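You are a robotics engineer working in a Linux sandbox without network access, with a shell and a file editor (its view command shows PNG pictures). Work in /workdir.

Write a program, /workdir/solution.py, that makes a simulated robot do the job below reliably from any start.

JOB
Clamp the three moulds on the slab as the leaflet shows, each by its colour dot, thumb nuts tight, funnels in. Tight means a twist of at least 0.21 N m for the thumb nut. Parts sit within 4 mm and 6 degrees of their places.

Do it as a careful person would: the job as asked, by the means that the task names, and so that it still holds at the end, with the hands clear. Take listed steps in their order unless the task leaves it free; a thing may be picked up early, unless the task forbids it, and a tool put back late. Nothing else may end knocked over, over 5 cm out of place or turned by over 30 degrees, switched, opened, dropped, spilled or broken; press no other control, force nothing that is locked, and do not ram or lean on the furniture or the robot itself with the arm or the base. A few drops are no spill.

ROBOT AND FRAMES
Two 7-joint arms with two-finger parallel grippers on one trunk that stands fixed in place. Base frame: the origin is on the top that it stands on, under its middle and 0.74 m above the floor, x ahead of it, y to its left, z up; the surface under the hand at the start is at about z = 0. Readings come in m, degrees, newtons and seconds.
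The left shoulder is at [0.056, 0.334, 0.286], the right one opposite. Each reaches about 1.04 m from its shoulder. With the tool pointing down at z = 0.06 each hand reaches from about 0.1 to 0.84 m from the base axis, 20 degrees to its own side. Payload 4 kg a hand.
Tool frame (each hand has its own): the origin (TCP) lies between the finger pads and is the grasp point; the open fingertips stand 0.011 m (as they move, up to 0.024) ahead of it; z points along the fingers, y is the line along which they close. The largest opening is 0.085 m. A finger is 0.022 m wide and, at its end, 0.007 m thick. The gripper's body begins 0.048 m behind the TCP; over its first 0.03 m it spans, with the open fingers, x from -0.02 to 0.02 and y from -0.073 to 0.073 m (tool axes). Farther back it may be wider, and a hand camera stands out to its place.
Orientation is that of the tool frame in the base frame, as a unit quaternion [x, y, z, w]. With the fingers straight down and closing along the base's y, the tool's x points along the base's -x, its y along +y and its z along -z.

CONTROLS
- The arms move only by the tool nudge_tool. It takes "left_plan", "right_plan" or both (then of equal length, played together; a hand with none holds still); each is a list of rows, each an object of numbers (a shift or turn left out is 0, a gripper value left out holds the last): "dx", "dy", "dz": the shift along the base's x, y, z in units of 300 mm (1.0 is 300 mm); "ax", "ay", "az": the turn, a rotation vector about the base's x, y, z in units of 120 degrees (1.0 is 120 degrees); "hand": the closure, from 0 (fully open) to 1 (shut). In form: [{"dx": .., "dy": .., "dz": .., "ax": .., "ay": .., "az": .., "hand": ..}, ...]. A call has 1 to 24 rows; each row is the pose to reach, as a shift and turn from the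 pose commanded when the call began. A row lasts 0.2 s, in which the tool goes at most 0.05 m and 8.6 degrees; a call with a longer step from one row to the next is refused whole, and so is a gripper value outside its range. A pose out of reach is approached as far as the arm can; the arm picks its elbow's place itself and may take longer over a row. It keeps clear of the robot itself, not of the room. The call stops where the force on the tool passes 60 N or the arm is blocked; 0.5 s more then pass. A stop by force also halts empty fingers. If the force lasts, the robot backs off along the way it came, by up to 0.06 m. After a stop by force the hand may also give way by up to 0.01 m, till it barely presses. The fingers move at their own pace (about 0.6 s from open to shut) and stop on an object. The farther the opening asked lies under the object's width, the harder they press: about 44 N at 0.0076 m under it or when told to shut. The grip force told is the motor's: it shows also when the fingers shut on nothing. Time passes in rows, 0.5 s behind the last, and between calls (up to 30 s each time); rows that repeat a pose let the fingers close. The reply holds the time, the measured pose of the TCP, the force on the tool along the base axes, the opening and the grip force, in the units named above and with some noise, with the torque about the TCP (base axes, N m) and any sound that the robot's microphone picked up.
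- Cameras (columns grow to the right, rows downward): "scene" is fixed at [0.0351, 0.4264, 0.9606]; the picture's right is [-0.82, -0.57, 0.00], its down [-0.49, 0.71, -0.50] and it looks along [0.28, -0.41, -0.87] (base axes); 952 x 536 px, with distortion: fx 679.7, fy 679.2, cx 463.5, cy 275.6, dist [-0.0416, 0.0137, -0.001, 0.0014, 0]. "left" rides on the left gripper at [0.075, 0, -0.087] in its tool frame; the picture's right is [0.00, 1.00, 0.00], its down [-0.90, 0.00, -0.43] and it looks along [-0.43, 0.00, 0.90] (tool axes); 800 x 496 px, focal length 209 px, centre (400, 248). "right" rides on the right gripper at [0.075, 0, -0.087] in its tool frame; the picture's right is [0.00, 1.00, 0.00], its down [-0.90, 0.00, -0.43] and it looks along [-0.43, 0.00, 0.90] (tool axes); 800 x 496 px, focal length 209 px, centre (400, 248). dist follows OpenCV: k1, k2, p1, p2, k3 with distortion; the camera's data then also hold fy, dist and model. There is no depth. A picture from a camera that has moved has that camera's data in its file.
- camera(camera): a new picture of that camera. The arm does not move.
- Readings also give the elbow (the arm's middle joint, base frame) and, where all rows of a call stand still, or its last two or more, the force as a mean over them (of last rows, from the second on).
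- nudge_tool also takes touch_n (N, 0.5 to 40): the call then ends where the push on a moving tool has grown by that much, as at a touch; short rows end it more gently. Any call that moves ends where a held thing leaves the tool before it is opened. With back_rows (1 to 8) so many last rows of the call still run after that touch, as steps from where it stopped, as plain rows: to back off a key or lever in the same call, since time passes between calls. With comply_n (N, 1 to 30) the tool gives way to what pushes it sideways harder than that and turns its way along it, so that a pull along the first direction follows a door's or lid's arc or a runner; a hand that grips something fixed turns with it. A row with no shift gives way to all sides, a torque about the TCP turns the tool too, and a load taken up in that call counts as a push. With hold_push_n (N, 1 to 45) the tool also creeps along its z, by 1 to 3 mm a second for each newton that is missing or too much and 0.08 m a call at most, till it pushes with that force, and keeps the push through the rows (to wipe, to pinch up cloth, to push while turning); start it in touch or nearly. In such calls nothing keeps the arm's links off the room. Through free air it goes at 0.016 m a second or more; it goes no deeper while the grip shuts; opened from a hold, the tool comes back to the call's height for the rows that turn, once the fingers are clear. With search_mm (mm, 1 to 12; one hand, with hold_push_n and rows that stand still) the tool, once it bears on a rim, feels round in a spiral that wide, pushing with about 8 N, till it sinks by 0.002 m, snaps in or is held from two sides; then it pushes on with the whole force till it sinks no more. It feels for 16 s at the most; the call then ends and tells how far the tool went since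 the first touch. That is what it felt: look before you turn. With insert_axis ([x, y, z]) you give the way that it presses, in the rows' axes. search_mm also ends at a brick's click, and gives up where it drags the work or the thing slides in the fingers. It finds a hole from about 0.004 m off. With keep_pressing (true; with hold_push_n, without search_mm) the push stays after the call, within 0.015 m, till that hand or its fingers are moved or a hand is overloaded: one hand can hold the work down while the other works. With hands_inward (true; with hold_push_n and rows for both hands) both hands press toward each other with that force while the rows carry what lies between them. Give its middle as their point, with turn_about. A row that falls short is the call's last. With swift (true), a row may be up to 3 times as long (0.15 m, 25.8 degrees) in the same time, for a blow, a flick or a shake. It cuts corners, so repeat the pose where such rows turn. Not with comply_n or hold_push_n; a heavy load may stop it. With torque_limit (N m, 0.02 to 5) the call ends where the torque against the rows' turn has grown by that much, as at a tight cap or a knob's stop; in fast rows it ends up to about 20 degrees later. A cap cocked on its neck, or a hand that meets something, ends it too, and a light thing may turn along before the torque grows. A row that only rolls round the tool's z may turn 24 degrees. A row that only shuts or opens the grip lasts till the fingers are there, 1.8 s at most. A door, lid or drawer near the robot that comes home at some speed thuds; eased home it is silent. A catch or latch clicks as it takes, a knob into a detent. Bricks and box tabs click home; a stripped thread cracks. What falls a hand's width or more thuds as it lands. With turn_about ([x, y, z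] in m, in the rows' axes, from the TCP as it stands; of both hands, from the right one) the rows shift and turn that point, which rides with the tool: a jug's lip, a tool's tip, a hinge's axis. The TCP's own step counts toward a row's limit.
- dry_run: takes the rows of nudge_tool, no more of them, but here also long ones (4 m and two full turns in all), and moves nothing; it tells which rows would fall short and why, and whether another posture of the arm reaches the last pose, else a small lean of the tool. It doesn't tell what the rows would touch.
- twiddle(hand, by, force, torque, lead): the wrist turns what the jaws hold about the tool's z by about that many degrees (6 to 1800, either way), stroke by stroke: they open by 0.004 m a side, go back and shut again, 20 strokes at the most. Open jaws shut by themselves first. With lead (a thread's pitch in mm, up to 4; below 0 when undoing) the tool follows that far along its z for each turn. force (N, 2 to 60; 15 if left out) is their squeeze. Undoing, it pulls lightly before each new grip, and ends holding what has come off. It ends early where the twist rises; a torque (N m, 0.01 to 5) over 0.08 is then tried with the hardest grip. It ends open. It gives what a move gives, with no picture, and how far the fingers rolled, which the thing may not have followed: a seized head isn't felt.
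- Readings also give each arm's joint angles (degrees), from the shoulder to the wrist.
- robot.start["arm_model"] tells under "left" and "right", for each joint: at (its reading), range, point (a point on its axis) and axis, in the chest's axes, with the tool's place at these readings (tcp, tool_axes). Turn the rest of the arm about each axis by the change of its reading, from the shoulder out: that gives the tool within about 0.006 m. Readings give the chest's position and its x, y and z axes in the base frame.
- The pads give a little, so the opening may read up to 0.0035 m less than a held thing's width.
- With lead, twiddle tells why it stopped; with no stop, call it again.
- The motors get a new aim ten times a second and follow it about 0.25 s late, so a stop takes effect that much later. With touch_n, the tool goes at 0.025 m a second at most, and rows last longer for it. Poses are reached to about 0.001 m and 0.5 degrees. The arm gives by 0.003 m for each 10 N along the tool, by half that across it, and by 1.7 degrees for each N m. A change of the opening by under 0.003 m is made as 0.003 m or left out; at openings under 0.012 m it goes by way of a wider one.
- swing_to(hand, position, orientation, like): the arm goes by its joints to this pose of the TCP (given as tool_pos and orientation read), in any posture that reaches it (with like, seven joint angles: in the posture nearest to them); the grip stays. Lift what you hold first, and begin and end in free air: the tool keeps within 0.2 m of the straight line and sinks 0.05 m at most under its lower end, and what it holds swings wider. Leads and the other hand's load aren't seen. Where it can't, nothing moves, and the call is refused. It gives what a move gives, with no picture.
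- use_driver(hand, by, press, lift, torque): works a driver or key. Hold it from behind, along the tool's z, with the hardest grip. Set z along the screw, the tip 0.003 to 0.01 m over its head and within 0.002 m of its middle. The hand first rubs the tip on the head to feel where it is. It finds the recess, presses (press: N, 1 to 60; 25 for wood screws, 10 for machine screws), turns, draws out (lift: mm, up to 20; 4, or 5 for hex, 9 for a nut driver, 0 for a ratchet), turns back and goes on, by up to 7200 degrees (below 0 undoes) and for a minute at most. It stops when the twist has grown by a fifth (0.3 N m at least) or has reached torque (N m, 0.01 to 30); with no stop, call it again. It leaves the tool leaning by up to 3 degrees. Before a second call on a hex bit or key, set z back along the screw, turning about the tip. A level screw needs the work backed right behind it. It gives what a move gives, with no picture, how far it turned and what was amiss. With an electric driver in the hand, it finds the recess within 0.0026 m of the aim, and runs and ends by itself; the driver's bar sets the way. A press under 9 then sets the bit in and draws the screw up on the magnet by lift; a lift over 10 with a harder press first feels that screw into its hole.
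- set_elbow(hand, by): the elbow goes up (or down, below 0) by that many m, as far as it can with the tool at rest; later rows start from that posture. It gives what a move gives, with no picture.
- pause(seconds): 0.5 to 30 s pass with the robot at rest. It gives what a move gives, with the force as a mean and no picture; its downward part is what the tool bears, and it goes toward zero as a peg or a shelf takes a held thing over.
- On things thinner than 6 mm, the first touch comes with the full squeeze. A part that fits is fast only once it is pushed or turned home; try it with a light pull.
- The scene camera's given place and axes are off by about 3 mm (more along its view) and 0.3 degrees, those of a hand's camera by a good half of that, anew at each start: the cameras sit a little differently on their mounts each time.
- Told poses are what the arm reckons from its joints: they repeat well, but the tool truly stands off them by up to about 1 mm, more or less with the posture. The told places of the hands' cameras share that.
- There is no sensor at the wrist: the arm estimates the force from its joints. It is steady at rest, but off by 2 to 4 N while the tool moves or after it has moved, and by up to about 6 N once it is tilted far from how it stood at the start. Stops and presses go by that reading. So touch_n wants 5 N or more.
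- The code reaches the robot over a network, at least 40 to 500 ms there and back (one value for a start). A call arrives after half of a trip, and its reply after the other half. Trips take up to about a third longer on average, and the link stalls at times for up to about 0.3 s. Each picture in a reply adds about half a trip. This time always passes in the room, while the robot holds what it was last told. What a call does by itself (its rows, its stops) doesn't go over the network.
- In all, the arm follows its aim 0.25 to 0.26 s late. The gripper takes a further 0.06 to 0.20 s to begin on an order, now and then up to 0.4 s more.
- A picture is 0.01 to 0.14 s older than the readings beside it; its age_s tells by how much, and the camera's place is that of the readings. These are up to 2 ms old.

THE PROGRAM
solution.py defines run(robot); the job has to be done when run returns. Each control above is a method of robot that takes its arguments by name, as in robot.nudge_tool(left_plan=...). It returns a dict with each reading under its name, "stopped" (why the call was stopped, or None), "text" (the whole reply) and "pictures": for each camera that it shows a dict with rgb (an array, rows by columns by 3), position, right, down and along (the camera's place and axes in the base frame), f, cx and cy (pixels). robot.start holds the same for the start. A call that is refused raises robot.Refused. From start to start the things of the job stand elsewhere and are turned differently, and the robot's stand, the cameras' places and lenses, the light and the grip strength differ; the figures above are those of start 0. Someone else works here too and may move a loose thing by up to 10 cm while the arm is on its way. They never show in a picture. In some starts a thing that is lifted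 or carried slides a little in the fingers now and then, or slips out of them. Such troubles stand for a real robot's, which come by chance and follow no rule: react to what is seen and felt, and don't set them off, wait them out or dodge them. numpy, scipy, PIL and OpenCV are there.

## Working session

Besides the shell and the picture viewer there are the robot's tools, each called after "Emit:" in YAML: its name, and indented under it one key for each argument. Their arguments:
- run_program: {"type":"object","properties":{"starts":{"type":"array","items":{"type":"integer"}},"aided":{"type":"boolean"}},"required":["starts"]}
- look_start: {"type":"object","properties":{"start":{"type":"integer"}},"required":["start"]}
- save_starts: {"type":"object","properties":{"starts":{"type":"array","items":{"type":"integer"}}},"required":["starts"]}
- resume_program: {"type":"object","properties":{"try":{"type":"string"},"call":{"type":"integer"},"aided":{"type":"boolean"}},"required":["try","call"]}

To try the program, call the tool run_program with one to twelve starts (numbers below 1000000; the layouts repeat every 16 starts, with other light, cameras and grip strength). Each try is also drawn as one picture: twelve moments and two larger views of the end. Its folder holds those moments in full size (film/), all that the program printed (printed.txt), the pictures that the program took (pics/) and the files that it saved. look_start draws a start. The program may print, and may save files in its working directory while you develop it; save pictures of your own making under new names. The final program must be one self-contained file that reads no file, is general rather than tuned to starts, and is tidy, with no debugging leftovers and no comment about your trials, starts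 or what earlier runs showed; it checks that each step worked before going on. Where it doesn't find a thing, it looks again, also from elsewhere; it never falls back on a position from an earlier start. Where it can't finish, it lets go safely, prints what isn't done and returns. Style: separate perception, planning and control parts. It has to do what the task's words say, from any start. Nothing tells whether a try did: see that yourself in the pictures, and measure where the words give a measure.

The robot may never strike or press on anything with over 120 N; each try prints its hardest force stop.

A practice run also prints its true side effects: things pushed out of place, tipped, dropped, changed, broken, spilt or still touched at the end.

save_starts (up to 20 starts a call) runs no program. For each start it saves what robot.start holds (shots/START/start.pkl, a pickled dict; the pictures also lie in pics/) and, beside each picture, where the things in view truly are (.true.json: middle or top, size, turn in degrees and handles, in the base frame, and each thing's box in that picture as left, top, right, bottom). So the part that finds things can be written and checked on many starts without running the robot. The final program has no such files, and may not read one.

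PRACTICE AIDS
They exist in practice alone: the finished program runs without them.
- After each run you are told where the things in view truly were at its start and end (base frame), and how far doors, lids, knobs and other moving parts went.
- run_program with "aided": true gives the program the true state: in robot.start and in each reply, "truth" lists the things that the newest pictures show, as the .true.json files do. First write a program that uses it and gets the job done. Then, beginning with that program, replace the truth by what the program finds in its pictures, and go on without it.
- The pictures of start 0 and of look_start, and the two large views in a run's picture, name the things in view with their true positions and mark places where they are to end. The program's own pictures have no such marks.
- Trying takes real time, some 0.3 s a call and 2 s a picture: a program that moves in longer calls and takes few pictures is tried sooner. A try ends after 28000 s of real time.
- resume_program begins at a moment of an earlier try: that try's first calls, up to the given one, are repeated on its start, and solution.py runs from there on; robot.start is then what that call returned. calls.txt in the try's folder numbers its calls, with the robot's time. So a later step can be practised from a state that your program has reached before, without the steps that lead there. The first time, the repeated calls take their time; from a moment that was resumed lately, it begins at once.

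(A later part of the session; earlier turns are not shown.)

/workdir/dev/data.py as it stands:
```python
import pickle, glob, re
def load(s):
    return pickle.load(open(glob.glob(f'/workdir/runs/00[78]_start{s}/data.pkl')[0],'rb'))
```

```bash
cd /workdir; cat src/60_skills.py
```

```text
# ============================================================================
# Control: getting about and looking round
# ============================================================================

SURVEY_HEIGHT = 0.33
SURVEY_SPOTS = ((0.28, 0.12), (0.56, 0.13), (0.53, 0.48), (0.27, 0.6))  # for the left hand; it parks at the last
OTHER_SPOTS = ((0.36, 0.04), (0.66, 0.05), (0.68, 0.32), (0.38, 0.36), (0.27, 0.6))
WIDE_LOOKS, CLOSE_LOOKS = ((0.17, 0.04), (0.17, 0.12), (0.27, 0.04)), ((0.11, 0.07), (0.17, 0.1), (0.17, 0), (0.27, 0))
SURE_MERIT = 1.1


class Scout:
    """Moves the arms through free air and keeps the bench up to date with their cameras."""

    def __init__(self, robot):
        link = Link(robot)
        self.arms = {side: Arm(link, side) for side in ("left", "right")}
        self.arms["left"].other, self.arms["right"].other = self.arms["right"], self.arms["left"]
        self.bench, self.parks, self.surveys = Bench(), {}, 0
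        self.working, self.held, self.in_hand = self.arms["left"], None, None

    def space(self, arm):
        things = [thing for thing in self.bench.things if thing is not self.held]
        return Space(arm.chain, things, self.bench.clutter, arm.other.chain, arm.other.joints)

    def travel(self, arm, joints):
        """Bring the arm, with what it holds, to a posture: straight if that ends near it, else by swings."""
        space, target, balls = self.space(arm), arm.chain.tool_at(joints), hand_balls(arm.opening)
        if self.held:
            balls = np.vstack([balls, load_balls(self.held.kind, self.in_hand)])
        end, room = space.glide(arm.joints[None], arm.pose, target, balls)
        needed = min(0.02, space.room(np.array([arm.joints, joints]), balls).min() - 0.002)
        if room[0] > max(needed, 0) and np.abs(end[0] - joints).max() < 0.15:
            arm.move(target)
            return
        route = space.route(arm.joints, joints, balls)
        if route is None:
            raise Trouble(f"the {arm.side} arm has no free way")
        for stop in route:
            arm.swing(stop)

    def visit(self, arm, *targets):
        """Go to the handiest of some poses and open the empty hand there; returns whether one could be reached."""
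        space, balls, options = self.space(arm), hand_balls(FULL_OPENING), []
        for target in targets:
            joints, costs = space.stances(target, balls)
            options += zip(costs + np.abs(joints - arm.joints).max(1, initial=0) / 3, joints)
        for _, joints in sorted(options, key=lambda option: option[0])[:9:3]:
            try:
                self.travel(arm, joints)
                arm.set_opening(FULL_OPENING)
                return True
            except Trouble as trouble:
                print(trouble)
        return False

    def withdraw(self, arm):
        """Back the hand away from the parts, straight up if there is room for that."""
        rise, space = min(0.15 - arm.pose[2, 3], 0.1), self.space(arm)
        ways = [share * rise * way for share in (1, 0.4) for way in (Z, -arm.pose[:3, 2])] if rise > 0.01 else []
        for way in ways:
            end, valid = arm.chain.follow(arm.joints[None], pose(way) @ arm.pose, 8)
            if valid[0] and space.room(np.linspace(arm.joints, end[0], 5)[2:], hand_balls(arm.opening)).min() > -0.003:
                arm.creep(arm.pose[:3, 3] + way, 0.005, 15)
                return

    def park(self, arm):
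        if arm.side in self.parks and np.abs(arm.joints - self.parks[arm.side]).max() > 0.2:
            self.travel(arm, self.parks[arm.side])

    def take_arm(self, side):
        """The arm, with its camera calibrated and the other arm out of its way."""
        arm = self.arms[side]
        self.park(arm.other)
        self.working = arm
        if arm.mount_error is None and self.bench.one("slab"):
            self.calibrate(arm)
        return arm

    def calibrate(self, arm):
        """Find how the hand's camera sits by looking at the slab with the hand turned three ways."""
        slab, space, balls = self.bench.one("slab"), self.space(arm), hand_balls(arm.opening)
        outward, plans = unit((slab.middle - arm.chain.shoulder) * [1, 1, 0]), []
        for height, reach in itertools.product((0.14, 0.2, 0.27), (0, 0.08, -0.08, 0.16)):
            for place in turns_of(pose(slab.pose[:3, 3] + reach * outward + height * Z) @ turn(Z, yaw_of(slab.pose)), 8):
                joints, costs = space.stances(place @ DOWN, balls)
                for sense in (1, -1) if len(joints) else ():
                    room = space.glide(joints, place @ DOWN, place @ turn(Z, sense * 170) @ DOWN, balls)[1]
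                    plans += [(cost + np.abs(start - arm.joints).max() / 3, start, sense)
                              for start, cost, free in zip(joints, costs, room) if free > 0.02]
            if plans:
                break
        else:
            arm.mount_error = np.eye(4)
            return
        _, start, sense = min(plans, key=lambda plan: plan[0])
        self.travel(arm, start)
        views = [arm.look()]
        for _ in range(2):
            arm.move(pose(arm.pose[:3, 3]) @ turn(Z, sense * 85) @ pose(rotation=arm.pose[:3, :3]))
            views.append(arm.look())
        result = estimate_mount(views, slab, self.bench.near(slab.middle, 0.3, slab))
        LOG("mount", arm.side, result and P6(result[0]), result and P6(result[1]))
        if result is None and self.surveys < 2:
            raise Moved("the slab is not where it was")
        arm.mount_error = result[0] if result else np.eye(4)
        self.bench.move_slab(result[1] if result else slab.pose)

    def survey(self):
        """Views of the whole table from both hands, which end parked; every second survey is from other places."""
        views, spots = [], OTHER_SPOTS if self.surveys % 2 else SURVEY_SPOTS
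        for arm in self.arms.values() if not self.surveys else ():
            arm.move(shift(z=max(SURVEY_HEIGHT - arm.pose[2, 3], 0)) @ arm.pose)
        self.surveys += 1
        for arm in sorted(self.arms.values(), key=lambda arm: abs(arm.pose[1, 3])):
            sign = 1 if arm.side == "left" else -1
            for x, y in spots:
                if self.visit(arm, shift(x, sign * y, SURVEY_HEIGHT) @ turn(Z, sign * 90) @ DOWN):
                    views.append(arm.look())
            self.parks.setdefault(arm.side, arm.joints)
            self.park(arm)
        return views

    def take_stock(self):
        """Survey the table and bring the bench up to date; returns the views."""
        views = self.survey()
        self.bench.recheck(views)
        self.bench.find_missing(views)
        self.bench.map_clutter(views)
        LOG("stock: missing", self.bench.missing(), self.bench.dots)
        return views

    def look_round(self, point, looks, bearings=(0, 120, 240)):
        """Views of a point from several sides; looks are pairs of the hand's height and its distance, the best first."""
        views, fixed = [], self.working
        for arm in sorted(self.arms.values(), key=lambda arm: np.linalg.norm(arm.chain.shoulder - point) - 0.15 * (arm is fixed)):
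            self.take_arm(arm.side)
            for bearing in sorted(bearings, key=lambda bearing: (bearing - yaw_of(arm.pose @ DOWN) + 60) % 360):
                for height, back in looks:
                    place = shift(*point[:2], max(height, point[2] + 0.08))
                    if self.visit(arm, *(place @ turn(Z, bearing + aside) @ shift(x=-back) @ DOWN for aside in (0, 30, -30))):
                        views.append(arm.look())
                        break
            if len(views) >= min(len(bearings), 2):
                break
        return views

    def search(self, kind, colour):
        """Look for a missing part about where it was last seen, and failing that all over the table."""
        point = self.bench.last_seen.pop((kind, colour), None)
        if (kind, colour) not in self.bench.missing():
            return
        if point is not None and kind in GRIPS:
            if self.follow_up(self.look_round(point, WIDE_LOOKS), area_about(point, 0.32), kind, colour):
                return
        views = self.take_stock()
        if (kind, colour) in self.bench.missing() and kind in GRIPS:
            self.follow_up(views, WORK_AREA, kind, colour)

    def follow_up(self, views, area, kind, colour):
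        """Take a close look at whatever may be the part in these views; returns whether it was found."""
        guesses = FallenFinder(views, area, self.bench.things, kind, colour).guesses() if views else []
        LOG("guesses", [(round(m, 2), t.middle.round(3), round(tilt_of(t.pose))) for m, t in guesses])
        for _, guess in [guess for guess in guesses if self.bench.clutter.is_over_table(guess[1].middle[None])][:3]:
            facing = np.degrees(np.arctan2(guess.pose[1, 2], guess.pose[0, 2]))
            close = self.look_round(guess.middle, CLOSE_LOOKS, facing + np.array([0, 120, 240]))
            area = area_about(guess.middle, 0.07 + SHAPES[kind].size[0] / 2)
            for merit, thing in FallenFinder(close, area, self.bench.things, kind, colour).guesses()[:1] if close else ():
                LOG("close look", thing.name, round(merit, 2), thing.middle.round(3), round(tilt_of(thing.pose)))
                for view in close: DRAW(view, self.bench.things + [thing], "search")
                if merit > SURE_MERIT:
                    self.bench.add(thing)
                    return True
        return False


# ============================================================================
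# Control: taking parts and seating them
# ============================================================================

NUT_TORQUE = 0.32
SEATED = 0.0035


class Fitter(Scout):
    """Carries out transfers, and makes good what goes wrong in them."""

    transfer = None

    def planner(self, thing):
        chains, postures = ({side: getattr(arm, name) for side, arm in self.arms.items()} for name in ("chain", "joints"))
        return Planner(self.bench, chains, self.parks, postures, thing)

    def plan(self, things, seat):
        """One of the things and a transfer for it: to the seat if there is one, else to a stop on the way."""
        for way, planner in itertools.product((Planner.direct, Planner.relay), map(self.planner, things)):
            if transfer := way(planner, seat):
                return planner.thing, transfer
        raise Trouble(f"there is no way to move the {things[0].name}")

    def carry_out(self, thing, transfer):
        LOG("=== transfer", thing.name, transfer.side, round(transfer.cost, 1), transfer.seat.anchor is not None, "lean %.0f %.0f" % (angle(transfer.pick.tool[:3, 2], -Z), angle(transfer.put.tool[:3, 2], -Z)))
        arm, self.transfer = self.take_arm(transfer.side), transfer
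        thing.shunned += ((transfer.side, transfer.grasp.tool),)
        self.pick(arm, thing)
        self.travel(arm, transfer.put.joints)
        if thing.kind == "nut" and transfer.seat.anchor:
            self.screw_on(arm)
        else:
            self.put(arm)
        arm.set_opening(transfer.put.opening)
        thing.pose, self.held = transfer.seat.pose(transfer.place), None
        arm.nudge(transfer.put.way, step=0.02)
        if transfer.seat.anchor and transfer.seat.anchor.kind != "holder":
            self.check_seated(thing, arm.look())
        elif not self.bench.check_loose(arm.look(), thing, True):
            self.bench.lose(thing)
        thing.shunned = ()

    def pick(self, arm, thing):
        stance, grasp = self.transfer.pick, self.transfer.grasp
        back = pose(0.04 * unit(stance.way))
        arm.set_opening(stance.opening)
        self.travel(arm, stance.joints)
        for _ in range(2):
            view = arm.look()
            shown = self.bench.review(view, thing)
            DRAW(view, self.bench.things, "pick")
            goal = self.keeping_spin(thing, thing.pose, stance.tool @ inverse(grasp.tool)) @ grasp.tool
            offset, rotation = difference(stance.tool, goal)
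            LOG("pick", thing.name, shown, D(offset, rotation))
            if not shown or np.linalg.norm(offset) > 0.012 or np.linalg.norm(rotation) > 12:
                raise Trouble(f"the {thing.name} is not where it was")
            arm.move(back @ goal)
        arm.align(back @ goal)
        if arm.creep(goal[:3, 3] + 0.003 * unit(stance.way), 0.004) or arm.creep(goal[:3, 3], 0.0015):
            raise Trouble(f"the fingers met something at the {thing.name}")
        arm.align(goal, 0.0005)
        arm.set_opening(0.0)
        LOG("gripped", arm.opening, grasp.width, arm.reading("gripper_force"), arm.reading("contact_force"))
        if abs(arm.opening - grasp.width + 0.001) > 0.004:
            arm.set_opening(stance.opening)
            self.bench.lose(thing)
            raise Trouble(f"the {thing.name} did not come between the fingers")
        self.held, self.in_hand = thing, inverse(grasp.tool)
        if arm.creep(goal[:3, 3] + 0.012 * unit(stance.way), 0.004, 15):
            arm.creep(goal[:3, 3], 0.002)
            arm.set_opening(stance.opening)
            self.held = None
            raise Trouble(f"the {thing.name} is stuck")
        arm.move(pose(stance.way) @ goal, 0.02)
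        self.check_hold(arm, arm.look())

    @staticmethod
    def keeping_spin(thing, place, former):
        """A round part's new pose, with no more turn about its axis than it had in a former one."""
        if thing.kind not in ROUND:
            return place
        hinge = np.cross(former[:3, 2], place[:3, 2]) + 1e-12
        return pose(place[:3, 3]) @ turn(hinge, angle(former[:3, 2], place[:3, 2])) @ pose(rotation=former[:3, :3])

    def check_hold(self, arm, view):
        """Make sure that the part is in the fingers and measure how it sits there."""
        thing, grasp = self.held, self.transfer.grasp
        if abs(arm.opening - grasp.width + 0.001) > 0.004:
            raise Trouble(f"the {thing.name} is not in the fingers")
        thing.pose, solids = view.tool @ self.in_hand, self.bench.near(view.tool[:3, 3], 0.1, thing)
        pressed = replace(thing)
        if thing.kind in SOFT:
            pressed.pressed = thing.shape.squeezed(np.abs(grasp.tool[:3, 1]).argmax(), arm.opening - 0.0005)
        fits = [fit_outline([view], pressed, solids, spread_of(2, 0.7, 2, 0.5, 2, 0.5), view.tool @ shift(z=0.015))]
        if fits[0].agreement < 0.75:
            fits.append(fit_outline([view], pressed, solids, spread_of(5, 0.7, 5, 0.5, 8, 0.5), view.tool @ shift(z=0.015)))
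        fit = fits[-1] if fits[-1].agreement > fits[0].agreement + 0.1 else fits[0]
        LOG("in hand", P6(shift(z=-0.015) @ inverse(view.tool) @ fit.pose @ grasp.tool @ shift(z=0.015)), "agr %.2f" % fit.agreement, fit.points, len(fits), (fit.errors * [1e3, 1e3, 1e3, 57, 57, 57]).round(2))
        if fit.agreement > 0.4:
            thing.pose, self.in_hand = fit.pose, inverse(view.tool) @ fit.pose

    def aim(self, arm):
        """The pose of the tool that puts the part in its seat, from a fresh view of both."""
        view, thing, seat = arm.look(), self.held, self.transfer.seat
        self.check_hold(arm, view)
        base = self.bench.sight(view, seat.anchor) if seat.anchor else np.eye(4)
        DRAW(view, self.bench.things, "aim")
        if base is None:
            raise Moved(f"the {seat.anchor.name} is not where it was")
        goal = self.keeping_spin(thing, base @ self.transfer.place, thing.pose) @ inverse(self.in_hand)
        if angle(goal[:3, 2], self.transfer.put.tool[:3, 2]) > 15:
            raise Trouble(f"the {thing.name} has turned in the fingers")
        return goal

    def line_up(self, arm, height):
        """Bring the held part to a height above its seat; returns the tool's pose for the seat itself."""
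        for _ in range(4):
            goal = self.aim(arm)
            above = shift(z=height) @ goal
            offset, rotation = difference(arm.pose, above)
            LOG("line up", D(offset, rotation))
            if np.linalg.norm(offset[:2]) > 0.004 or np.linalg.norm(rotation) > 2:
                arm.move(shift(z=max(-offset[2], 0)) @ above)
            if np.linalg.norm(offset) < 0.003 and np.linalg.norm(rotation) < 1.5:
                break
            if offset[2] < -0.003 and arm.creep(above[:3, 3], 0.005, 12):
                raise Trouble(f"the {self.held.name} met something on its way down")
            arm.move(above, 0.015)
        arm.align(above)
        return goal

    def slide_in(self, arm, goal):
        """Lower the part into its seat, feeling round where it catches; returns whether it got to the bottom."""
        bottom, depth = goal[2, 3], self.transfer.seat.depth
        slack = 0.006 if not depth else 0.003 if depth > PIN else 0.002
        for _ in range(4):
            for height, step in ((depth - 0.005, 0.001), (0.003, 0.002), (-0.002, 0.001)):
                if max(bottom + height, bottom - 0.002) < arm.pose[2, 3] and arm.lower(bottom + max(height, -0.002), step):
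                    break
            LOG("lowered", D(*difference(goal, arm.pose)), arm.reading("contact_force"))
            if arm.pose[2, 3] - bottom < slack:
                return True
            sank = depth and arm.feel_in()
            LOG("felt", D(*difference(goal, arm.pose)), arm.reading("contact_force"), sank)
            if not sank or arm.pose[2, 3] - bottom < 0.001:
                return bool(sank)
        return False

    def put(self, arm):
        clear = self.transfer.seat.depth + 0.005
        for _ in range(3):
            goal = self.line_up(arm, clear)
            if self.slide_in(arm, goal):
                return
            DRAW(arm.look(), self.bench.things, "stuck")
            arm.creep(np.r_[arm.pose[:2, 3], goal[2, 3] + clear + 0.003], 0.004, 20)
        raise Trouble(f"the {self.held.name} does not go in")

    def screw_on(self, arm):
        """Set the nut on its stud and turn it down until it is tight."""
        depth = self.transfer.seat.depth
        for _ in range(3):
            goal = self.line_up(arm, depth + 0.004)
            touched = arm.lower(goal[2, 3] + 0.003, 0.001)
            LOG("nut touch", touched, D(*difference(goal, arm.pose)), arm.reading("contact_force"))
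            if touched and (arm.pose[2, 3] - goal[2, 3] < depth - 0.0012 or arm.feel_in()):
                self.held.pose, self.held = self.transfer.seat.pose(self.transfer.place), None
                if not arm.screw(NUT_TORQUE):
                    raise Trouble("the nut does not come tight")
                return
            arm.nudge((0, 0, goal[2, 3] + depth + 0.008 - arm.pose[2, 3]), step=0.005)
        raise Trouble("the nut does not find its stud")

    def check_seated(self, thing, view):
        """Make sure that a part sits in its place on the slab, with more looks from elsewhere if in doubt."""
        thing.fitted = True
        results = [self.bench.misfit(view, thing)]
        DRAW(view, self.bench.things, "after")
        if results[0][0] is None or results[0][0] > SEATED:
            for other in self.look_round(thing.middle, CLOSE_LOOKS, yaw_of(view.tool @ DOWN) + np.array([90, 200])):
                results.append(self.bench.misfit(other, thing))
                DRAW(other, self.bench.things, "after")
        results = sorted((result for result in results if result[0] is not None), key=lambda result: result[0])
        if results and results[(len(results) - 1) // 2][0] > SEATED:
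            thing.fitted, thing.pose = False, results[0][1]
            if results[0][0] == np.inf:
                self.bench.lose(thing)
            raise Trouble(f"the {thing.name} does not sit in its place")

    def check_funnels(self):
        """A last look at the funnels, the only parts that nothing holds down."""
        for view in self.look_round(self.bench.one("bar").middle, CLOSE_LOOKS, yaw_of(self.bench.one("bar").pose) + np.array([90])):
            for funnel in self.bench.all("funnel"):
                self.check_seated(funnel, view)

    def recover(self):
        """After a trouble: set down a part that is still held, give up one that is not, and draw the hand away."""
        arm, thing = self.working, self.held
        arm.settle()
        if thing:
            with suppress(Trouble):
                self.set_down(arm)
            LOG("DROPPED", thing.name, P6(arm.pose), arm.opening)
            thing.pose, self.held = arm.pose @ self.in_hand, None
            self.bench.lose(thing)
        self.withdraw(arm)

    def set_down(self, arm):
        """Leave what the hand still holds on bare table, or failing that on whatever is under it."""
        if arm.opening > 0.004:
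            self.withdraw(arm)
            stance = self.planner(self.held).set_down(arm.side, Grasp(inverse(self.in_hand), arm.opening + 0.001, 0))
            if stance:
                with suppress(Trouble):
                    self.travel(arm, stance.joints)
                arm.settle()
        if arm.opening > 0.004:
            ground = arm.pose[2, 3] - apply(arm.pose @ self.in_hand, self.held.shape.corners)[:, 2].min()
            if not arm.lower(ground + 0.008, 0.003):
                arm.lower(ground - 0.01, 0.001)
            arm.set_opening(arm.opening + 0.012)
```

```bash
cd /workdir; cat dev/show.sh dev/lib.py dev/table.py; ls runs/014_start193 | head -30; for s in 192 193 199 197; do echo == $s; grep -n -A14 "transfer nut" runs/014_start$s/log.txt | grep -v "pic o\|sight" | cut -c1-220 | head -40; done
```

```text
# usage: show.sh log [from-regex] [exclude-regex]
grep -v "${3:-pic o\|in hand\|pick \|at grasp\|sight\|line up}" $1 | sed 's/stopped nudge_tool stopped in//; s/; the commanded.*//; s/the force on the tool changed by as much as was asked/touch/; s/it sank and bears again, or is held from two sides/sank/; s/ hand)/)/; s/ \[0\.[0-9 .]*\]$//' | cut -c1-170 | awk "/${2:-.}/{f=1} f"
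import sys, glob, pickle, time; sys.path.insert(0,'/workdir/dev')
for _f in sorted(glob.glob('/workdir/src/*.py')): exec(compile(open(_f).read(),_f,'exec'))
from data import load
LOG=DRAW=lambda *a:None
def D(o,r): return 'd[%s] r[%s]'%(' '.join('%.1f'%v for v in np.array(o)*1e3),' '.join('%.1f'%v for v in r))
def P6(T): return D(*difference(np.eye(4),T))
_run=run
exec(open('/workdir/dev/collect.py').read().split('def run')[0])
def mkview(p,mount=np.eye(4)):
    side=p['cam']; r=p['read']
    tool=pose(r[side+'_tool_pos'],Rotation.from_quat(r[side+'_orientation']).as_matrix())
    place=pose(p['position'],Rotation.from_matrix(np.column_stack([p['right'],p['down'],p['along']])).as_matrix())
    return View(p,place@mount,tool,[s.moved(tool) for s in hand_solids(r[side+'_finger_gap'])]+TRUNK)
def draw(view,things,scale=2,solids=()):
    im=cv2.resize((255*(view.image/255).clip(0,1)**0.75).astype(np.uint8)[:,:,::-1],None,fx=scale,fy=scale,interpolation=cv2.INTER_CUBIC)
    for t in things:
        rows=t.shape.outline(apply(inverse(t.pose),view.eye)); P=apply(t.pose,rows[:,:3])
        ok=view.shows(P,[s for o in things if o is not t for s in o.solids()]+list(solids))
        for u in view.project(P[ok]): cv2.circle(im,tuple(np.round(((u+.5)*scale-.5)*4).astype(int)),4,(0,0,255),-1,shift=2)
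    return im
WANTED=[(k,'') for k in('slab','frame','bar','holder','nut','nut','funnel','funnel','funnel')]+[(k,c) for k in('block','cover') for c in COLOURS]
def mkviews(d,sel):
    ch={s:Chain(d['model'][s],np.array(d['chest'])) for s in('left','right')}; out=[]
    for p in d['shots']:
        if p['cam']=='scene' or not sel(p): continue
        v=mkview(p); v.blockers=v.blockers[:-5]+[Solid(s.place,s.half+0.006,s.is_round) for s in TRUNK]
        for s,c in ch.items():
            pts,_,tool=c.forward(np.radians(p['read'][s+'_joint angles'])[None]); pts=pts[0]
            v.blockers+=[Solid.rod(c.shoulder*[1,1,0],c.shoulder+0.06*Z,0.058),Solid.rod(pts[1],pts[3],0.065),Solid.rod(pts[3],pts[5],0.06)]
            if s!=p['cam']: v.blockers.append(Solid.rod(pts[5],apply(tool[0],0.03*Z),0.1))
        out.append(v)
    return out
def loadpic(f):
    d=pickle.load(open(f,'rb')); rgb=cv2.imdecode(d['image'],1)
    v=View(dict(rgb=rgb,f=d.get('f',209.),cx=400,cy=248),d['place'],d['tool'],[Solid(*b) for b in d['blockers']]); v.raw=rgb
    return v,[Thing(*t) for t in d['things']]
import sys,re,glob
for f in sys.argv[1:]:
    print(f); cur=None
    def flush():
        if cur: print(' ',' | '.join(cur))
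    for l in open(f+'/log.txt'):
        w=l.split(None,2); t=w[2].strip()
        if t.startswith('=== transfer'): flush(); cur=[w[0]+' '+t[13:].replace('True ','').replace('lean ','L')]; n=0
        elif cur is None: continue
        elif t.startswith('gripped'): cur.append('g%.1f'%(1e3*float(t.split()[1])))
        elif t.startswith('in hand'):
            n+=1
            if n==2: cur.append(re.sub(r' \[.*','',t[8:]).replace('agr ',''))
        elif t.startswith('felt'): cur.append('F'+re.search(r'd(\[.*?\])',t).group(1))
        elif t.startswith('lowered'): cur.append('l'+re.search(r'd\[.*? (\S+)\]',t).group(1))
        elif t.startswith('after:') and 'slab' not in t: cur.append('A '+re.search(r'\d\.\d\d.*r\[.*?\]',t).group(0))
        elif t.startswith(('TROUBLE','DROPPED')): cur.append(t[:60])
    flush()
calls.txt
film
film.png
log.txt
o001.pkl
o001_pick.jpg
o002.pkl
o002_pick.jpg
o003.pkl
o003_aim.jpg
o004.pkl
o004_aim.jpg
o005.pkl
o005_after.jpg
o006.pkl
o006_pick.jpg
o007.pkl
o007_pick.jpg
o008.pkl
o008_pick.jpg
o009.pkl
o009_pick.jpg
o010.pkl
o010_pick.jpg
o011.pkl
o011_aim.jpg
o012.pkl
o012_aim.jpg
o013.pkl
o013_after.jpg
== 192
265: 800 #447 === transfer nut right 0.6 True lean 0 0
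267- 808 #450 pick nut True d[1.5 0.3 -0.0] r[0.0 0.0 -0.0]
269- 810 #452 pick nut True d[1.6 0.3 -0.0] r[0.0 0.0 -0.0]
270- 822 #462 gripped 0.0304 0.03 20.6 [1.8, 2.3, -1.3]
271- 826 #465 in hand d[-1.1 -0.4 -0.2] r[0.1 0.1 -0.2] agr 1.00 49 1 [0.43 0.1  0.59 0.46 0.92 0.48]
272- 830 #467 in hand d[-1.6 -0.4 0.5] r[0.2 -0.6 -0.3] agr 0.98 49 1 [0.42 0.1  0.59 0.47 0.96 0.48]
275- 830 #467 line up d[-1.7 3.6 -44.6] r[0.4 0.4 0.0]
276- 835 #471 in hand d[-1.3 -0.4 0.2] r[0.3 -0.4 -0.4] agr 0.98 49 1 [0.5  0.11 0.68 0.47 1.02 0.48]
279- 835 #471 line up d[0.0 -0.5 -0.6] r[0.0 -0.2 0.0]
--
308:1053 #497 === transfer nut right 2.5 True lean 0 0
310-1061 #500 pick nut True d[0.4 -0.1 0.0] r[-0.0 0.0 -0.0]
312-1063 #502 pick nut True d[0.3 -0.2 0.0] r[-0.0 0.0 -0.0]
313-1075 #512 gripped 0.0312 0.03 20.1 [-0.1, 2.4, -1.3]
314-1078 #515 in hand d[-0.4 -0.3 8.6] r[-0.1 0.7 0.1] agr 1.00 56 1 [0.31 0.11 0.47 0.44 0.88 0.45]
315-1082 #517 in hand d[-0.8 -0.4 9.2] r[-0.3 0.7 0.1] agr 0.98 56 1 [0.31 0.11 0.48 0.45 0.93 0.45]
318-1082 #517 line up d[-0.4 -1.4 -35.9] r[0.3 -0.1 -0.1]
319-1086 #520 in hand d[-0.9 -0.3 9.3] r[-0.4 0.4 0.3] agr 1.00 56 1 [0.32 0.11 0.46 0.44 0.93 0.45]
322-1086 #520 line up d[0.1 0.8 -0.8] r[-0.3 -0.1 0.2]
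--
334:1219 #529 === transfer nut left 0.4 True lean 0 0
336-1243 #535 pick nut True d[0.6 -1.0 0.1] r[-0.0 0.0 0.0]
338-1244 #537 pick nut True d[1.1 -1.6 1.6] r[0.2 0.7 0.0]
339-1257 #547 gripped 0.0304 0.03 19.7 [1.0, 0.5, 0.6]
340-1258 #548   stopped nudge_tool stopped in row 3 (left hand): the force on the tool changed by as much as was asked; the commanded pose now lies on the row's line, as far along as the tool got
341-1262 #550 TROUBLE the nut is stuck
342:1266 #552 === transfer nut left 0.5 True lean 1 0
344-1273 #554 pick nut True d[-0.7 -2.3 -0.3] r[1.8 -0.7 -0.0]
346-1274 #556 pick nut True d[-1.2 -1.9 -0.0] r[0.3 -0.9 -0.0]
347-1287 #566 gripped 0.03 0.03 19.6 [1.3, -0.4, 0.4]
348-1288 #567   stopped nudge_tool stopped in row 3 (left hand): the force on the tool changed by as much as was asked; the commanded pose now lies on the row's line, as far along as the tool got
349-1292 #569 TROUBLE the nut is stuck
350-1334 #590 stock: missing [] ['pink', 'blue', 'yellow']
351-1334 #590 TROUBLE there is no way to move the nut
352-1341 #591 TROUBLE there is no way to move the nut
353-1345 #592 TROUBLE there is no way to move the nut
354-1382 #609 stock: missing [] ['pink', 'blue', 'yellow']
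355-1382 #609 TROUBLE there is no way to move the nut
356-1389 #610 TROUBLE there is no way to move the nut
== 193
232: 644 #360 === transfer nut right 0.4 True lean 0 0
234- 651 #363 pick nut True d[-0.6 -1.4 0.0] r[0.0 0.0 0.0]
236- 653 #365 pick nut True d[-0.6 -1.6 0.0] r[0.0 0.0 0.0]
237- 663 #373 gripped 0.0295 0.03 38.6 [0.4, 0.6, 0.3]
238- 666 #376 in hand d[-0.7 -0.3 0.8] r[-0.1 -0.3 0.2] agr 1.00 46 1 [0.29 0.09 0.42 0.44 0.79 0.45]
239- 670 #378 in hand d[0.0 -0.3 -0.1] r[-0.2 -0.0 0.2] agr 0.63 46 2 [0.75 0.11 0.96 0.49 1.21 0.49]
242- 670 #378 line up d[0.5 0.7 -45.2] r[-0.2 -0.3 -0.1]
243- 674 #381 in hand d[0.7 -0.3 -1.0] r[-0.2 -0.0 0.3] agr 0.76 46 1 [0.55 0.12 0.76 0.49 1.21 0.49]
246- 674 #381 line up d[1.1 -0.3 -1.6] r[0.1 0.1 -0.1]
--
260: 862 #391 === transfer nut right 0.4 True lean 0 0
262- 871 #394 pick nut True d[-0.1 -0.5 0.0] r[-0.0 -0.0 0.0]
264- 873 #396 pick nut True d[-0.2 -0.4 0.0] r[-0.0 -0.0 0.0]
265- 884 #403 gripped 0.0295 0.03 38.8 [0.0, 0.4, 0.5]
266- 887 #406 in hand d[0.3 -0.4 0.3] r[-0.1 -0.1 0.1] agr 1.00 46 1 [0.3  0.09 0.43 0.45 0.81 0.45]
267- 890 #408 in hand d[0.3 -0.4 0.2] r[-0.3 -0.3 0.2] agr 0.98 46 1 [0.38 0.1  0.51 0.45 0.81 0.46]
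270- 890 #408 line up d[-0.9 -0.3 -45.2] r[0.1 -0.4 0.0]
271- 894 #411 in hand d[0.3 -0.4 0.3] r[-0.3 -0.3 0.3] agr 1.00 46 1 [0.33 0.09 0.46 0.45 0.81 0.46]
274- 894 #411 line up d[-0.7 -0.2 -1.0] r[0.1 0.4 -0.0]
--
299: 976 #453 === transfer nut left 0.5 True lean 0 0
301- 996 #459 pick nut True d[0.2 0.8 0.0] r[0.0 0.0 0.0]
303- 998 #461 pick nut True d[0.2 0.5 0.0] r[0.0 0.0 0.0]
304-1010 #471 gripped 0.031 0.03 38.7 [-0.3, 0.2, 0.4]
305-1013 #474 in hand d[-1.1 0.3 1.1] r[0.1 1.1 -0.1] agr 0.98 53 1 [0.44 0.1  0.59 0.47 0.91 0.48]
306-1015 #476 in hand d[-1.1 0.2 1.1] r[0.2 0.8 -0.2] agr 0.98 53 1 [0.31 0.09 0.44 0.45 0.79 0.45]
309-1015 #476 TROUBLE the slab is not where it was
310-1042 #482   stopped nudge_tool stopped in row 14 (left hand): the force on the tool changed by as much as was asked; the commanded pose now lies on the row's line, as far along as the tool got
311-1044 #483 DROPPED nut d[428.5 330.2 27.1] r[21.0 178.2 0.0] 0.0428
312-1044 #483 LOST nut
313-1089 #502 stock: missing [] ['pink', 'blue', 'yellow']
314:1089 #502 === transfer nut left 1.4 True lean 0 0
316-1100 #505 pick nut True d[-0.1 -0.3 -0.0] r[0.0 -0.0 0.0]
318-1102 #507 pick nut True d[0.4 -0.2 -0.0] r[0.0 -0.0 0.0]
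319-1111 #514 gripped 0.0292 0.03 38.0 [0.2, -0.1, -1.5]
320-1114 #517 in hand d[-1.2 0.0 1.0] r[-0.0 1.4 0.0] agr 0.91 46 1 [0.62 0.14 0.83 0.49 1.17 0.49]
321-1116 #519 in hand d[-1.5 0.1 1.0] r[-0.1 0.3 0.1] agr 0.89 46 1 [0.66 0.14 0.89 0.48 1.05 0.49]
324-1116 #519 TROUBLE the slab is not where it was
325-1146 #526   stopped nudge_tool stopped in row 15 (left hand): the force on the tool changed by as much as was asked; the commanded pose now lies on the row's line, as far along as the tool got
326-1147 #527 DROPPED nut d[427.6 329.8 27.6] r[-33.4 176.7 -0.2] 0.0407
== 199
169: 434 #292 === transfer nut left 0.9 True lean 0 0
171- 455 #298 pick nut True d[-2.7 0.1 0.0] r[-0.0 0.0 -0.0]
173- 457 #300 pick nut True d[-2.8 0.3 0.0] r[-0.0 0.0 -0.0]
174- 465 #307 gripped 0.0309 0.03 27.0 [-1.3, 0.1, -1.6]
175- 468 #310 in hand d[0.2 -0.1 -0.1] r[0.0 0.5 -0.1] agr 0.87 54 1 [0.51 0.1  0.66 0.47 1.04 0.49]
176- 471 #312 in hand d[-0.3 -0.1 0.8] r[0.1 1.9 -0.1] agr 0.87 54 1 [0.56 0.11 0.73 0.47 1.06 0.49]
179- 471 #312 line up d[-0.5 0.3 -46.4] r[-1.3 1.7 -0.1]
180- 475 #316 in hand d[-0.5 -0.1 1.1] r[0.1 2.3 -0.2] agr 0.83 54 1 [0.57 0.11 0.73 0.47 0.97 0.49]
183- 475 #316 line up d[-0.1 -0.3 0.1] r[-0.2 0.2 0.1]
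--
216: 584 #367 === transfer nut right 0.5 True lean 0 0
218- 598 #372 pick nut True d[-2.6 2.4 0.0] r[0.0 0.0 0.0]
220- 600 #374 pick nut True d[-2.5 2.5 0.0] r[0.0 0.0 0.0]
221- 611 #384 gripped 0.0296 0.03 26.6 [0.9, -0.2, -1.0]
222- 614 #387 in hand d[-1.4 -0.2 1.6] r[-0.1 0.5 0.1] agr 1.00 54 1 [0.39 0.09 0.52 0.45 0.91 0.47]
223- 618 #389 in hand d[-1.6 -0.2 1.9] r[-0.2 0.5 0.2] agr 1.00 54 1 [0.32 0.08 0.46 0.44 0.87 0.46]
226- 618 #389 TROUBLE the slab is not where it was
227- 628 #393   stopped nudge_tool stopped in row 8 (right hand): the force on the tool changed by as much as was asked; the commanded pose now lies on the row's line, as far along as the tool got
228- 630 #394 DROPPED nut d[389.1 130.0 131.0] r[-36.6 175.7 0.0] 0.0408
229- 630 #394 LOST nut
230- 664 #413 LOST nut
== 197
171: 427 #288 === transfer nut right 1.5 True lean 0 0
173- 444 #293 pick nut True d[0.2 -0.7 0.0] r[0.0 -0.0 -0.0]
175- 445 #295 pick nut True d[0.8 -0.2 0.0] r[0.0 -0.0 -0.0]
176- 456 #305 gripped 0.03 0.03 40.8 [2.8, 0.3, -0.2]
177- 459 #308 in hand d[0.5 0.1 0.5] r[-0.2 0.2 -0.0] agr 1.00 54 1 [0.28 0.08 0.39 0.44 0.79 0.44]
178- 464 #311 in hand d[0.3 0.0 0.6] r[-0.4 0.1 -0.0] agr 1.00 54 1 [0.3  0.08 0.43 0.44 0.85 0.45]
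181- 464 #311 line up d[1.4 0.3 -44.4] r[-0.5 0.2 0.1]
182- 467 #314 in hand d[0.4 0.1 0.7] r[-0.6 0.3 -0.0] agr 1.00 54 1 [0.29 0.08 0.41 0.44 0.83 0.45]
185- 467 #314 line up d[-0.4 -0.0 -0.2] r[-0.2 -0.2 0.1]
--
203: 562 #366 === transfer nut right 2.2 True lean 0 0
205- 574 #370 pick nut True d[0.0 1.3 0.0] r[0.0 0.0 0.0]
207- 575 #372 pick nut True d[-0.4 1.2 0.0] r[0.0 0.0 0.0]
208- 586 #382 gripped 0.03 0.03 40.1 [0.4, 0.2, 2.1]
209- 589 #385 in hand d[-0.3 -0.0 1.1] r[-0.2 0.1 0.1] agr 1.00 46 1 [0.31 0.09 0.45 0.46 0.84 0.45]
210- 593 #387 in hand d[-0.2 -0.0 1.0] r[-0.4 0.3 0.1] agr 1.00 46 1 [0.35 0.1  0.48 0.46 0.8  0.46]
213- 593 #387 line up d[-1.7 -1.7 -44.5] r[-0.1 -0.5 0.0]
214- 596 #390 in hand d[-0.4 0.0 1.2] r[-0.6 0.2 0.1] agr 0.98 46 1 [0.32 0.1  0.46 0.45 0.8  0.45]
217- 596 #390 line up d[-0.7 -0.4 -0.8] r[-0.2 -0.1 0.0]
--
236: 789 #406 === transfer nut left 3.7 False lean 15 15
238- 818 #413 pick nut True d[-0.9 -1.8 -0.0] r[0.0 0.0 0.0]
240- 820 #415 pick nut True d[-1.0 -1.5 -0.0] r[0.0 0.0 0.0]
241- 828 #422 gripped 0.0308 0.03 40.8 [-0.1, -0.8, 1.2]
242- 832 #425 in hand d[-0.6 0.0 1.3] r[-0.0 -1.0 0.1] agr 0.93 54 1 [0.36 0.1  0.41 0.45 0.96 0.45]
243- 839 #428 in hand d[-0.7 0.1 1.5] r[-0.1 -0.9 0.2] agr 0.96 54 1 [0.37 0.1  0.41 0.45 1.   0.45]
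245- 839 #428 line up d[-0.8 -0.0 -109.4] r[-0.4 0.9 0.0]
246- 845 #431 in hand d[-0.6 0.1 1.2] r[-0.1 -0.6 0.3] agr 0.93 54 1 [0.5  0.11 0.57 0.47 1.23 0.47]
248- 845 #431 line up d[-0.1 0.2 -0.3] r[0.4 -0.4 0.0]
249- 851 #436 lowered d[0.3 -0.6 -1.4] r[0.2 -0.3 0.0] [-0.2, 0.0, 3.5]
250: 854 #439 === transfer nut left 0.2 True lean 0 0
252- 857 #442 pick nut True d[-0.1 0.7 0.0] r[0.0 0.0 0.0]
254- 859 #444 pick nut True d[-0.1 0.5 0.0] r[0.0 0.0 0.0]
255- 867 #451 gripped 0.0308 0.03 40.8 [-1.4, -1.2, 1.7]
256- 870 #454 in hand d[-1.0 0.0 2.0] r[0.1 0.1 0.1] agr 0.98 54 1 [0.3  0.09 0.44 0.45 0.87 0.46]
257- 872 #456 in hand d[-0.8 0.0 1.7] r[0.1 0.1 0.1] agr 0.94 54 1 [0.32 0.09 0.43 0.44 0.81 0.45]
260- 872 #456 line up d[-1.6 -1.7 -44.4] r[0.0 -0.0 0.0]
261- 876 #459 in hand d[-0.9 0.0 1.8] r[0.0 0.3 0.2] agr 0.98 54 1 [0.29 0.09 0.41 0.44 0.8  0.45]
264- 876 #459 line up d[-0.8 0.2 -0.1] r[0.1 -0.2 0.0]
```

```bash
cd /workdir; for s in 192 193 197 199 202 203 205 206 207; do echo == $s; grep "nut touch\|twiddle \|after: nut\|TROUBLE.*nut\|stopped twiddle\|sank\|felt" runs/014_start$s/log.txt | grep -v "felt d" | sed 's/stopped nudge_tool stopped in//; s/; the commanded.*//' | cut -c1-260 | head -22; done
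```

```text
== 192
 215 #89    row 2 (right hand): it sank and bears again, or is held from two sides
 797 #444    row 2 (right hand): it sank and bears again, or is held from two sides
 841 #475 nut touch False d[0.8 0.3 6.3] r[-0.0 0.2 -0.0] [0.7, 2.0, 5.1]
 848 #481 nut touch True d[-0.1 0.0 10.0] r[-0.1 0.0 -0.1] [0.7, 3.6, -1.4]
 875 #491 nut touch True d[0.4 0.1 6.8] r[0.2 0.1 -0.0] [2.2, 2.8, -1.8]
 940 #492 twiddle fingers rolled: 1010.0
1012 #493 twiddle fingers rolled: 900.0
1050 #494   stopped twiddle the twist at the wrist rose to the torque asked for
1050 #494 twiddle fingers rolled: 284.0
1053 #497 after: nut 0.52 64 d[0.4 1.1 -0.5] r[1.2 -0.4 1.1] [0.71 0.44 1.71 2.12 2.08 3.37]
1092 #524 nut touch True d[-0.4 -0.6 7.0] r[0.0 -0.1 0.3] [1.8, 2.0, -1.1]
1154 #525 twiddle fingers rolled: 790.0
1214 #526 twiddle fingers rolled: 480.0
1216 #527   stopped twiddle the grip shut on nothing
1216 #527 twiddle fingers rolled: 0.0
1216 #527 TROUBLE the nut does not come tight
1262 #550 TROUBLE the nut is stuck
1292 #569 TROUBLE the nut is stuck
1334 #590 TROUBLE there is no way to move the nut
1341 #591 TROUBLE there is no way to move the nut
1345 #592 TROUBLE there is no way to move the nut
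1382 #609 TROUBLE there is no way to move the nut
== 193
 680 #385 nut touch True d[-0.0 -0.4 7.9] r[-0.0 -0.1 -0.4] [0.6, 0.7, 0.7]
 743 #386 twiddle fingers rolled: 930.0
 807 #387 twiddle fingers rolled: 850.0
 859 #388   stopped twiddle the twist at the wrist rose to the torque asked for
 859 #388 twiddle fingers rolled: 402.0
 862 #391 after: nut 0.77 64 d[-0.4 -0.2 -1.1] r[0.5 -0.4 -17.4] [0.33 0.66 1.47 1.87 1.85 3.42]
 900 #415 nut touch False d[-0.0 0.0 6.1] r[-0.1 -0.3 0.2] [-1.1, -1.2, 5.4]
 909 #423 nut touch False d[2.9 -0.2 7.8] r[0.0 0.9 0.1] [-0.9, 1.1, -8.9]
 917 #429 nut touch False d[4.1 1.6 7.6] r[-0.1 0.4 -0.1] [6.0, 1.5, -6.7]
 918 #430 TROUBLE the nut does not find its stud
1187 #545 TROUBLE there is no way to move the nut
1219 #546 TROUBLE there is no way to move the nut
1251 #547 TROUBLE there is no way to move the nut
1319 #566 TROUBLE there is no way to move the nut
1351 #567 TROUBLE there is no way to move the nut
1383 #568 TROUBLE there is no way to move the nut
== 197
  94 #51    row 2 (right hand): it sank and bears again, or is held from two sides
 473 #318 nut touch False d[0.1 0.3 5.9] r[0.2 0.2 -0.1] [-1.8, 0.8, 6.3]
 479 #324 nut touch False d[0.7 0.2 6.4] r[-0.4 -0.4 -0.1] [1.8, -0.3, 5.2]
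 486 #330 nut touch False d[-0.0 -0.2 5.5] r[-0.0 -0.4 -0.0] [-0.1, 1.1, 5.0]
 487 #331 TROUBLE the nut does not find its stud
 601 #394 nut touch False d[-0.7 0.3 6.3] r[-0.3 0.1 -0.0] [-2.1, 0.5, 6.8]
 608 #400 nut touch True d[-0.6 0.7 6.5] r[-0.5 0.1 0.1] [0.9, 1.8, 1.0]
 672 #401 twiddle fingers rolled: 910.0
 735 #402 twiddle fingers rolled: 860.0
 786 #403   stopped twiddle the twist at the wrist rose to the torque asked for
 786 #403 twiddle fingers rolled: 419.0
 789 #406 after: nut 1.00 64 d[-0.7 0.0 -0.9] r[-0.2 0.3 -24.4] [0.26 0.41 1.03 1.47 1.3  1.61]
 881 #463 nut touch False d[0.0 0.1 5.4] r[-0.2 -0.2 -0.0] [-1.1, 0.2, 5.5]
 888 #469 nut touch False d[0.2 -0.0 5.6] r[-0.4 0.1 0.1] [0.1, 0.6, 5.7]
 895 #475 nut touch True d[0.2 0.1 5.4] r[0.0 0.1 0.0] [0.2, 1.3, 0.9]
 958 #476 twiddle fingers rolled: 850.0
1017 #477 twiddle fingers rolled: 720.0
1082 #478   stopped twiddle the twist at the wrist rose to the torque asked for
1082 #478 twiddle fingers rolled: 604.0
1085 #481 after: nut 0.53 64 d[-0.1 -0.7 -1.6] r[-1.0 1.1 8.5] [0.24 0.81 1.67 2.18 1.85 3.72]
== 199
 480 #320 nut touch False d[-0.1 0.6 6.7] r[-0.3 -0.5 0.0] [-2.7, -0.6, 3.4]
 488 #328 nut touch False d[-0.3 0.1 5.2] r[0.0 -0.3 -0.0] [-2.4, -0.8, 3.4]
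 494 #334 nut touch False d[-0.7 0.1 5.8] r[0.4 0.4 -0.1] [-0.1, 0.0, 3.3]
 495 #335 TROUBLE the nut does not find its stud
 926 #503 TROUBLE the nut is not to be found
1043 #554 TROUBLE the nut is not to be found
1077 #573 TROUBLE the nut is not to be found
1140 #596 TROUBLE the nut is not to be found
1253 #641 TROUBLE the nut is not to be found
1290 #661 TROUBLE the nut is not to be found
1394 #696 TROUBLE the nut is not to be found
== 202
 557 #288    row 2 (left hand): it sank and bears again, or is held from two sides
 853 #459 nut touch False d[-0.3 0.1 5.9] r[-0.1 -0.3 0.3] [-1.3, -2.3, 5.7]
 862 #465 nut touch True d[-0.5 0.2 7.9] r[0.0 -0.1 -0.0] [-1.9, 0.1, 0.4]
 926 #466 twiddle fingers rolled: 940.0
 986 #467 twiddle fingers rolled: 820.0
1038 #468   stopped twiddle the twist at the wrist rose to the torque asked for
1038 #468 twiddle fingers rolled: 413.0
1041 #471 after: nut 0.50 64 d[0.1 0.3 -0.9] r[0.2 -0.7 -0.9] [0.49 0.61 1.63 2.28 2.03 2.77]
1099 #501 nut touch True d[0.4 -0.6 6.1] r[0.1 0.4 -0.1] [1.0, 0.5, 0.9]
1162 #502 twiddle fingers rolled: 830.0
1222 #503 twiddle fingers rolled: 720.0
1291 #504   stopped twiddle the twist at the wrist rose to the torque asked for
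1291 #504 twiddle fingers rolled: 644.0
1294 #507 after: nut 0.98 64 d[0.0 -0.3 -1.2] r[-0.5 0.1 -22.7] [0.43 0.17 0.99 1.54 1.45 1.61]
1456 #595    row 2 (right hand): it sank and bears again, or is held from two sides
== 203
 563 #319    row 2 (left hand): it sank and bears again, or is held from two sides
 607 #346 nut touch True d[0.3 -0.4 8.3] r[0.1 -0.3 -0.1] [0.4, 3.4, -0.4]
 672 #347 twiddle fingers rolled: 850.0
 732 #348 twiddle fingers rolled: 720.0
 798 #349   stopped twiddle the twist at the wrist rose to the torque asked for
 798 #349 twiddle fingers rolled: 592.0
 802 #352 after: nut 0.64 64 d[0.0 0.2 0.0] r[-0.1 0.3 -1.0] [0.32 0.69 1.39 1.95 1.87 2.99]
 857 #383 nut touch False d[-0.4 -0.2 6.2] r[-0.2 0.2 -0.0] [0.1, -1.4, 7.8]
 866 #389 nut touch True d[-0.2 0.2 7.0] r[0.1 0.1 0.1] [-0.5, -2.3, 2.1]
 931 #390 twiddle fingers rolled: 930.0
 991 #391 twiddle fingers rolled: 720.0
1045 #392   stopped twiddle the twist at the wrist rose to the torque asked for
1045 #392 twiddle fingers rolled: 516.0
1048 #395 after: nut 0.95 64 d[0.4 -1.8 -2.1] r[1.5 0.7 25.9] [0.15 0.46 0.99 1.71 1.37 1.51]
1098 #424    row 2 (right hand): it sank and bears again, or is held from two sides
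== 205
 496 #292 nut touch True d[0.1 0.3 6.1] r[0.0 -0.3 0.0] [-1.0, 0.1, 2.3]
 559 #293 twiddle fingers rolled: 860.0
 619 #294 twiddle fingers rolled: 720.0
 684 #295   stopped twiddle the twist at the wrist rose to the torque asked for
 684 #295 twiddle fingers rolled: 579.0
 687 #298 after: nut 0.97 64 d[-0.2 0.8 -1.1] r[0.2 -0.1 -22.3] [0.3  0.34 0.88 1.31 1.48 1.47]
 687 #298 TROUBLE there is no way to move the nut
 719 #299 TROUBLE there is no way to move the nut
 750 #300 TROUBLE there is no way to move the nut
 862 #336 TROUBLE there is no way to move the nut
 894 #337 TROUBLE there is no way to move the nut
 918 #338 TROUBLE there is no way to move the nut
== 206
 626 #366 nut touch True d[-0.2 0.9 5.8] r[-0.2 0.2 -0.1] [0.2, 0.0, 2.0]
 688 #367 twiddle fingers rolled: 810.0
 760 #368 twiddle fingers rolled: 900.0
 813 #369   stopped twiddle the twist at the wrist rose to the torque asked for
 813 #369 twiddle fingers rolled: 487.0
 816 #372 after: nut 0.83 64 d[0.6 0.7 -1.1] r[-0.2 0.6 -15.4] [0.67 0.23 1.35 1.93 2.18 2.79]
 875 #402 nut touch True d[-0.3 -0.2 7.1] r[-0.0 -0.1 -0.1] [-0.3, -0.8, 1.4]
 940 #403 twiddle fingers rolled: 960.0
1000 #404 twiddle fingers rolled: 720.0
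1054 #405   stopped twiddle the twist at the wrist rose to the torque asked for
1054 #405 twiddle fingers rolled: 501.0
1056 #408 after: nut 0.72 64 d[0.2 -1.1 -0.9] r[-1.0 0.1 11.9] [0.67 0.22 1.33 1.64 1.9  2.57]
1268 #518    row 2 (left hand): it sank and bears again, or is held from two sides
== 207
 394 #258    row 2 (left hand): it sank and bears again, or is held from two sides
 566 #381 nut touch True d[0.5 0.2 6.4] r[-0.1 -0.2 0.0] [1.4, -1.6, -1.8]
 629 #382 twiddle fingers rolled: 920.0
 702 #383 twiddle fingers rolled: 900.0
 750 #384   stopped twiddle the twist at the wrist rose to the torque asked for
 750 #384 twiddle fingers rolled: 360.0
 753 #387 after: nut 0.92 64 d[0.1 0.5 -1.6] r[0.7 -0.7 -20.8] [0.43 0.13 1.   1.34 1.42 1.5 ]
 853 #447 nut touch False d[-0.1 0.3 4.5] r[-0.3 0.0 0.1] [0.1, 0.1, 4.9]
 864 #457 nut touch True d[0.3 -0.2 7.3] r[-0.0 0.1 0.1] [1.4, 1.1, 2.4]
 926 #458 twiddle fingers rolled: 930.0
 998 #459 twiddle fingers rolled: 900.0
1046 #460   stopped twiddle the twist at the wrist rose to the torque asked for
1046 #460 twiddle fingers rolled: 336.0
1048 #463 after: nut 0.72 64 d[-1.0 0.2 -0.6] r[0.7 -0.0 7.4] [0.61 0.62 1.64 2.25 2.51 3.75]
```

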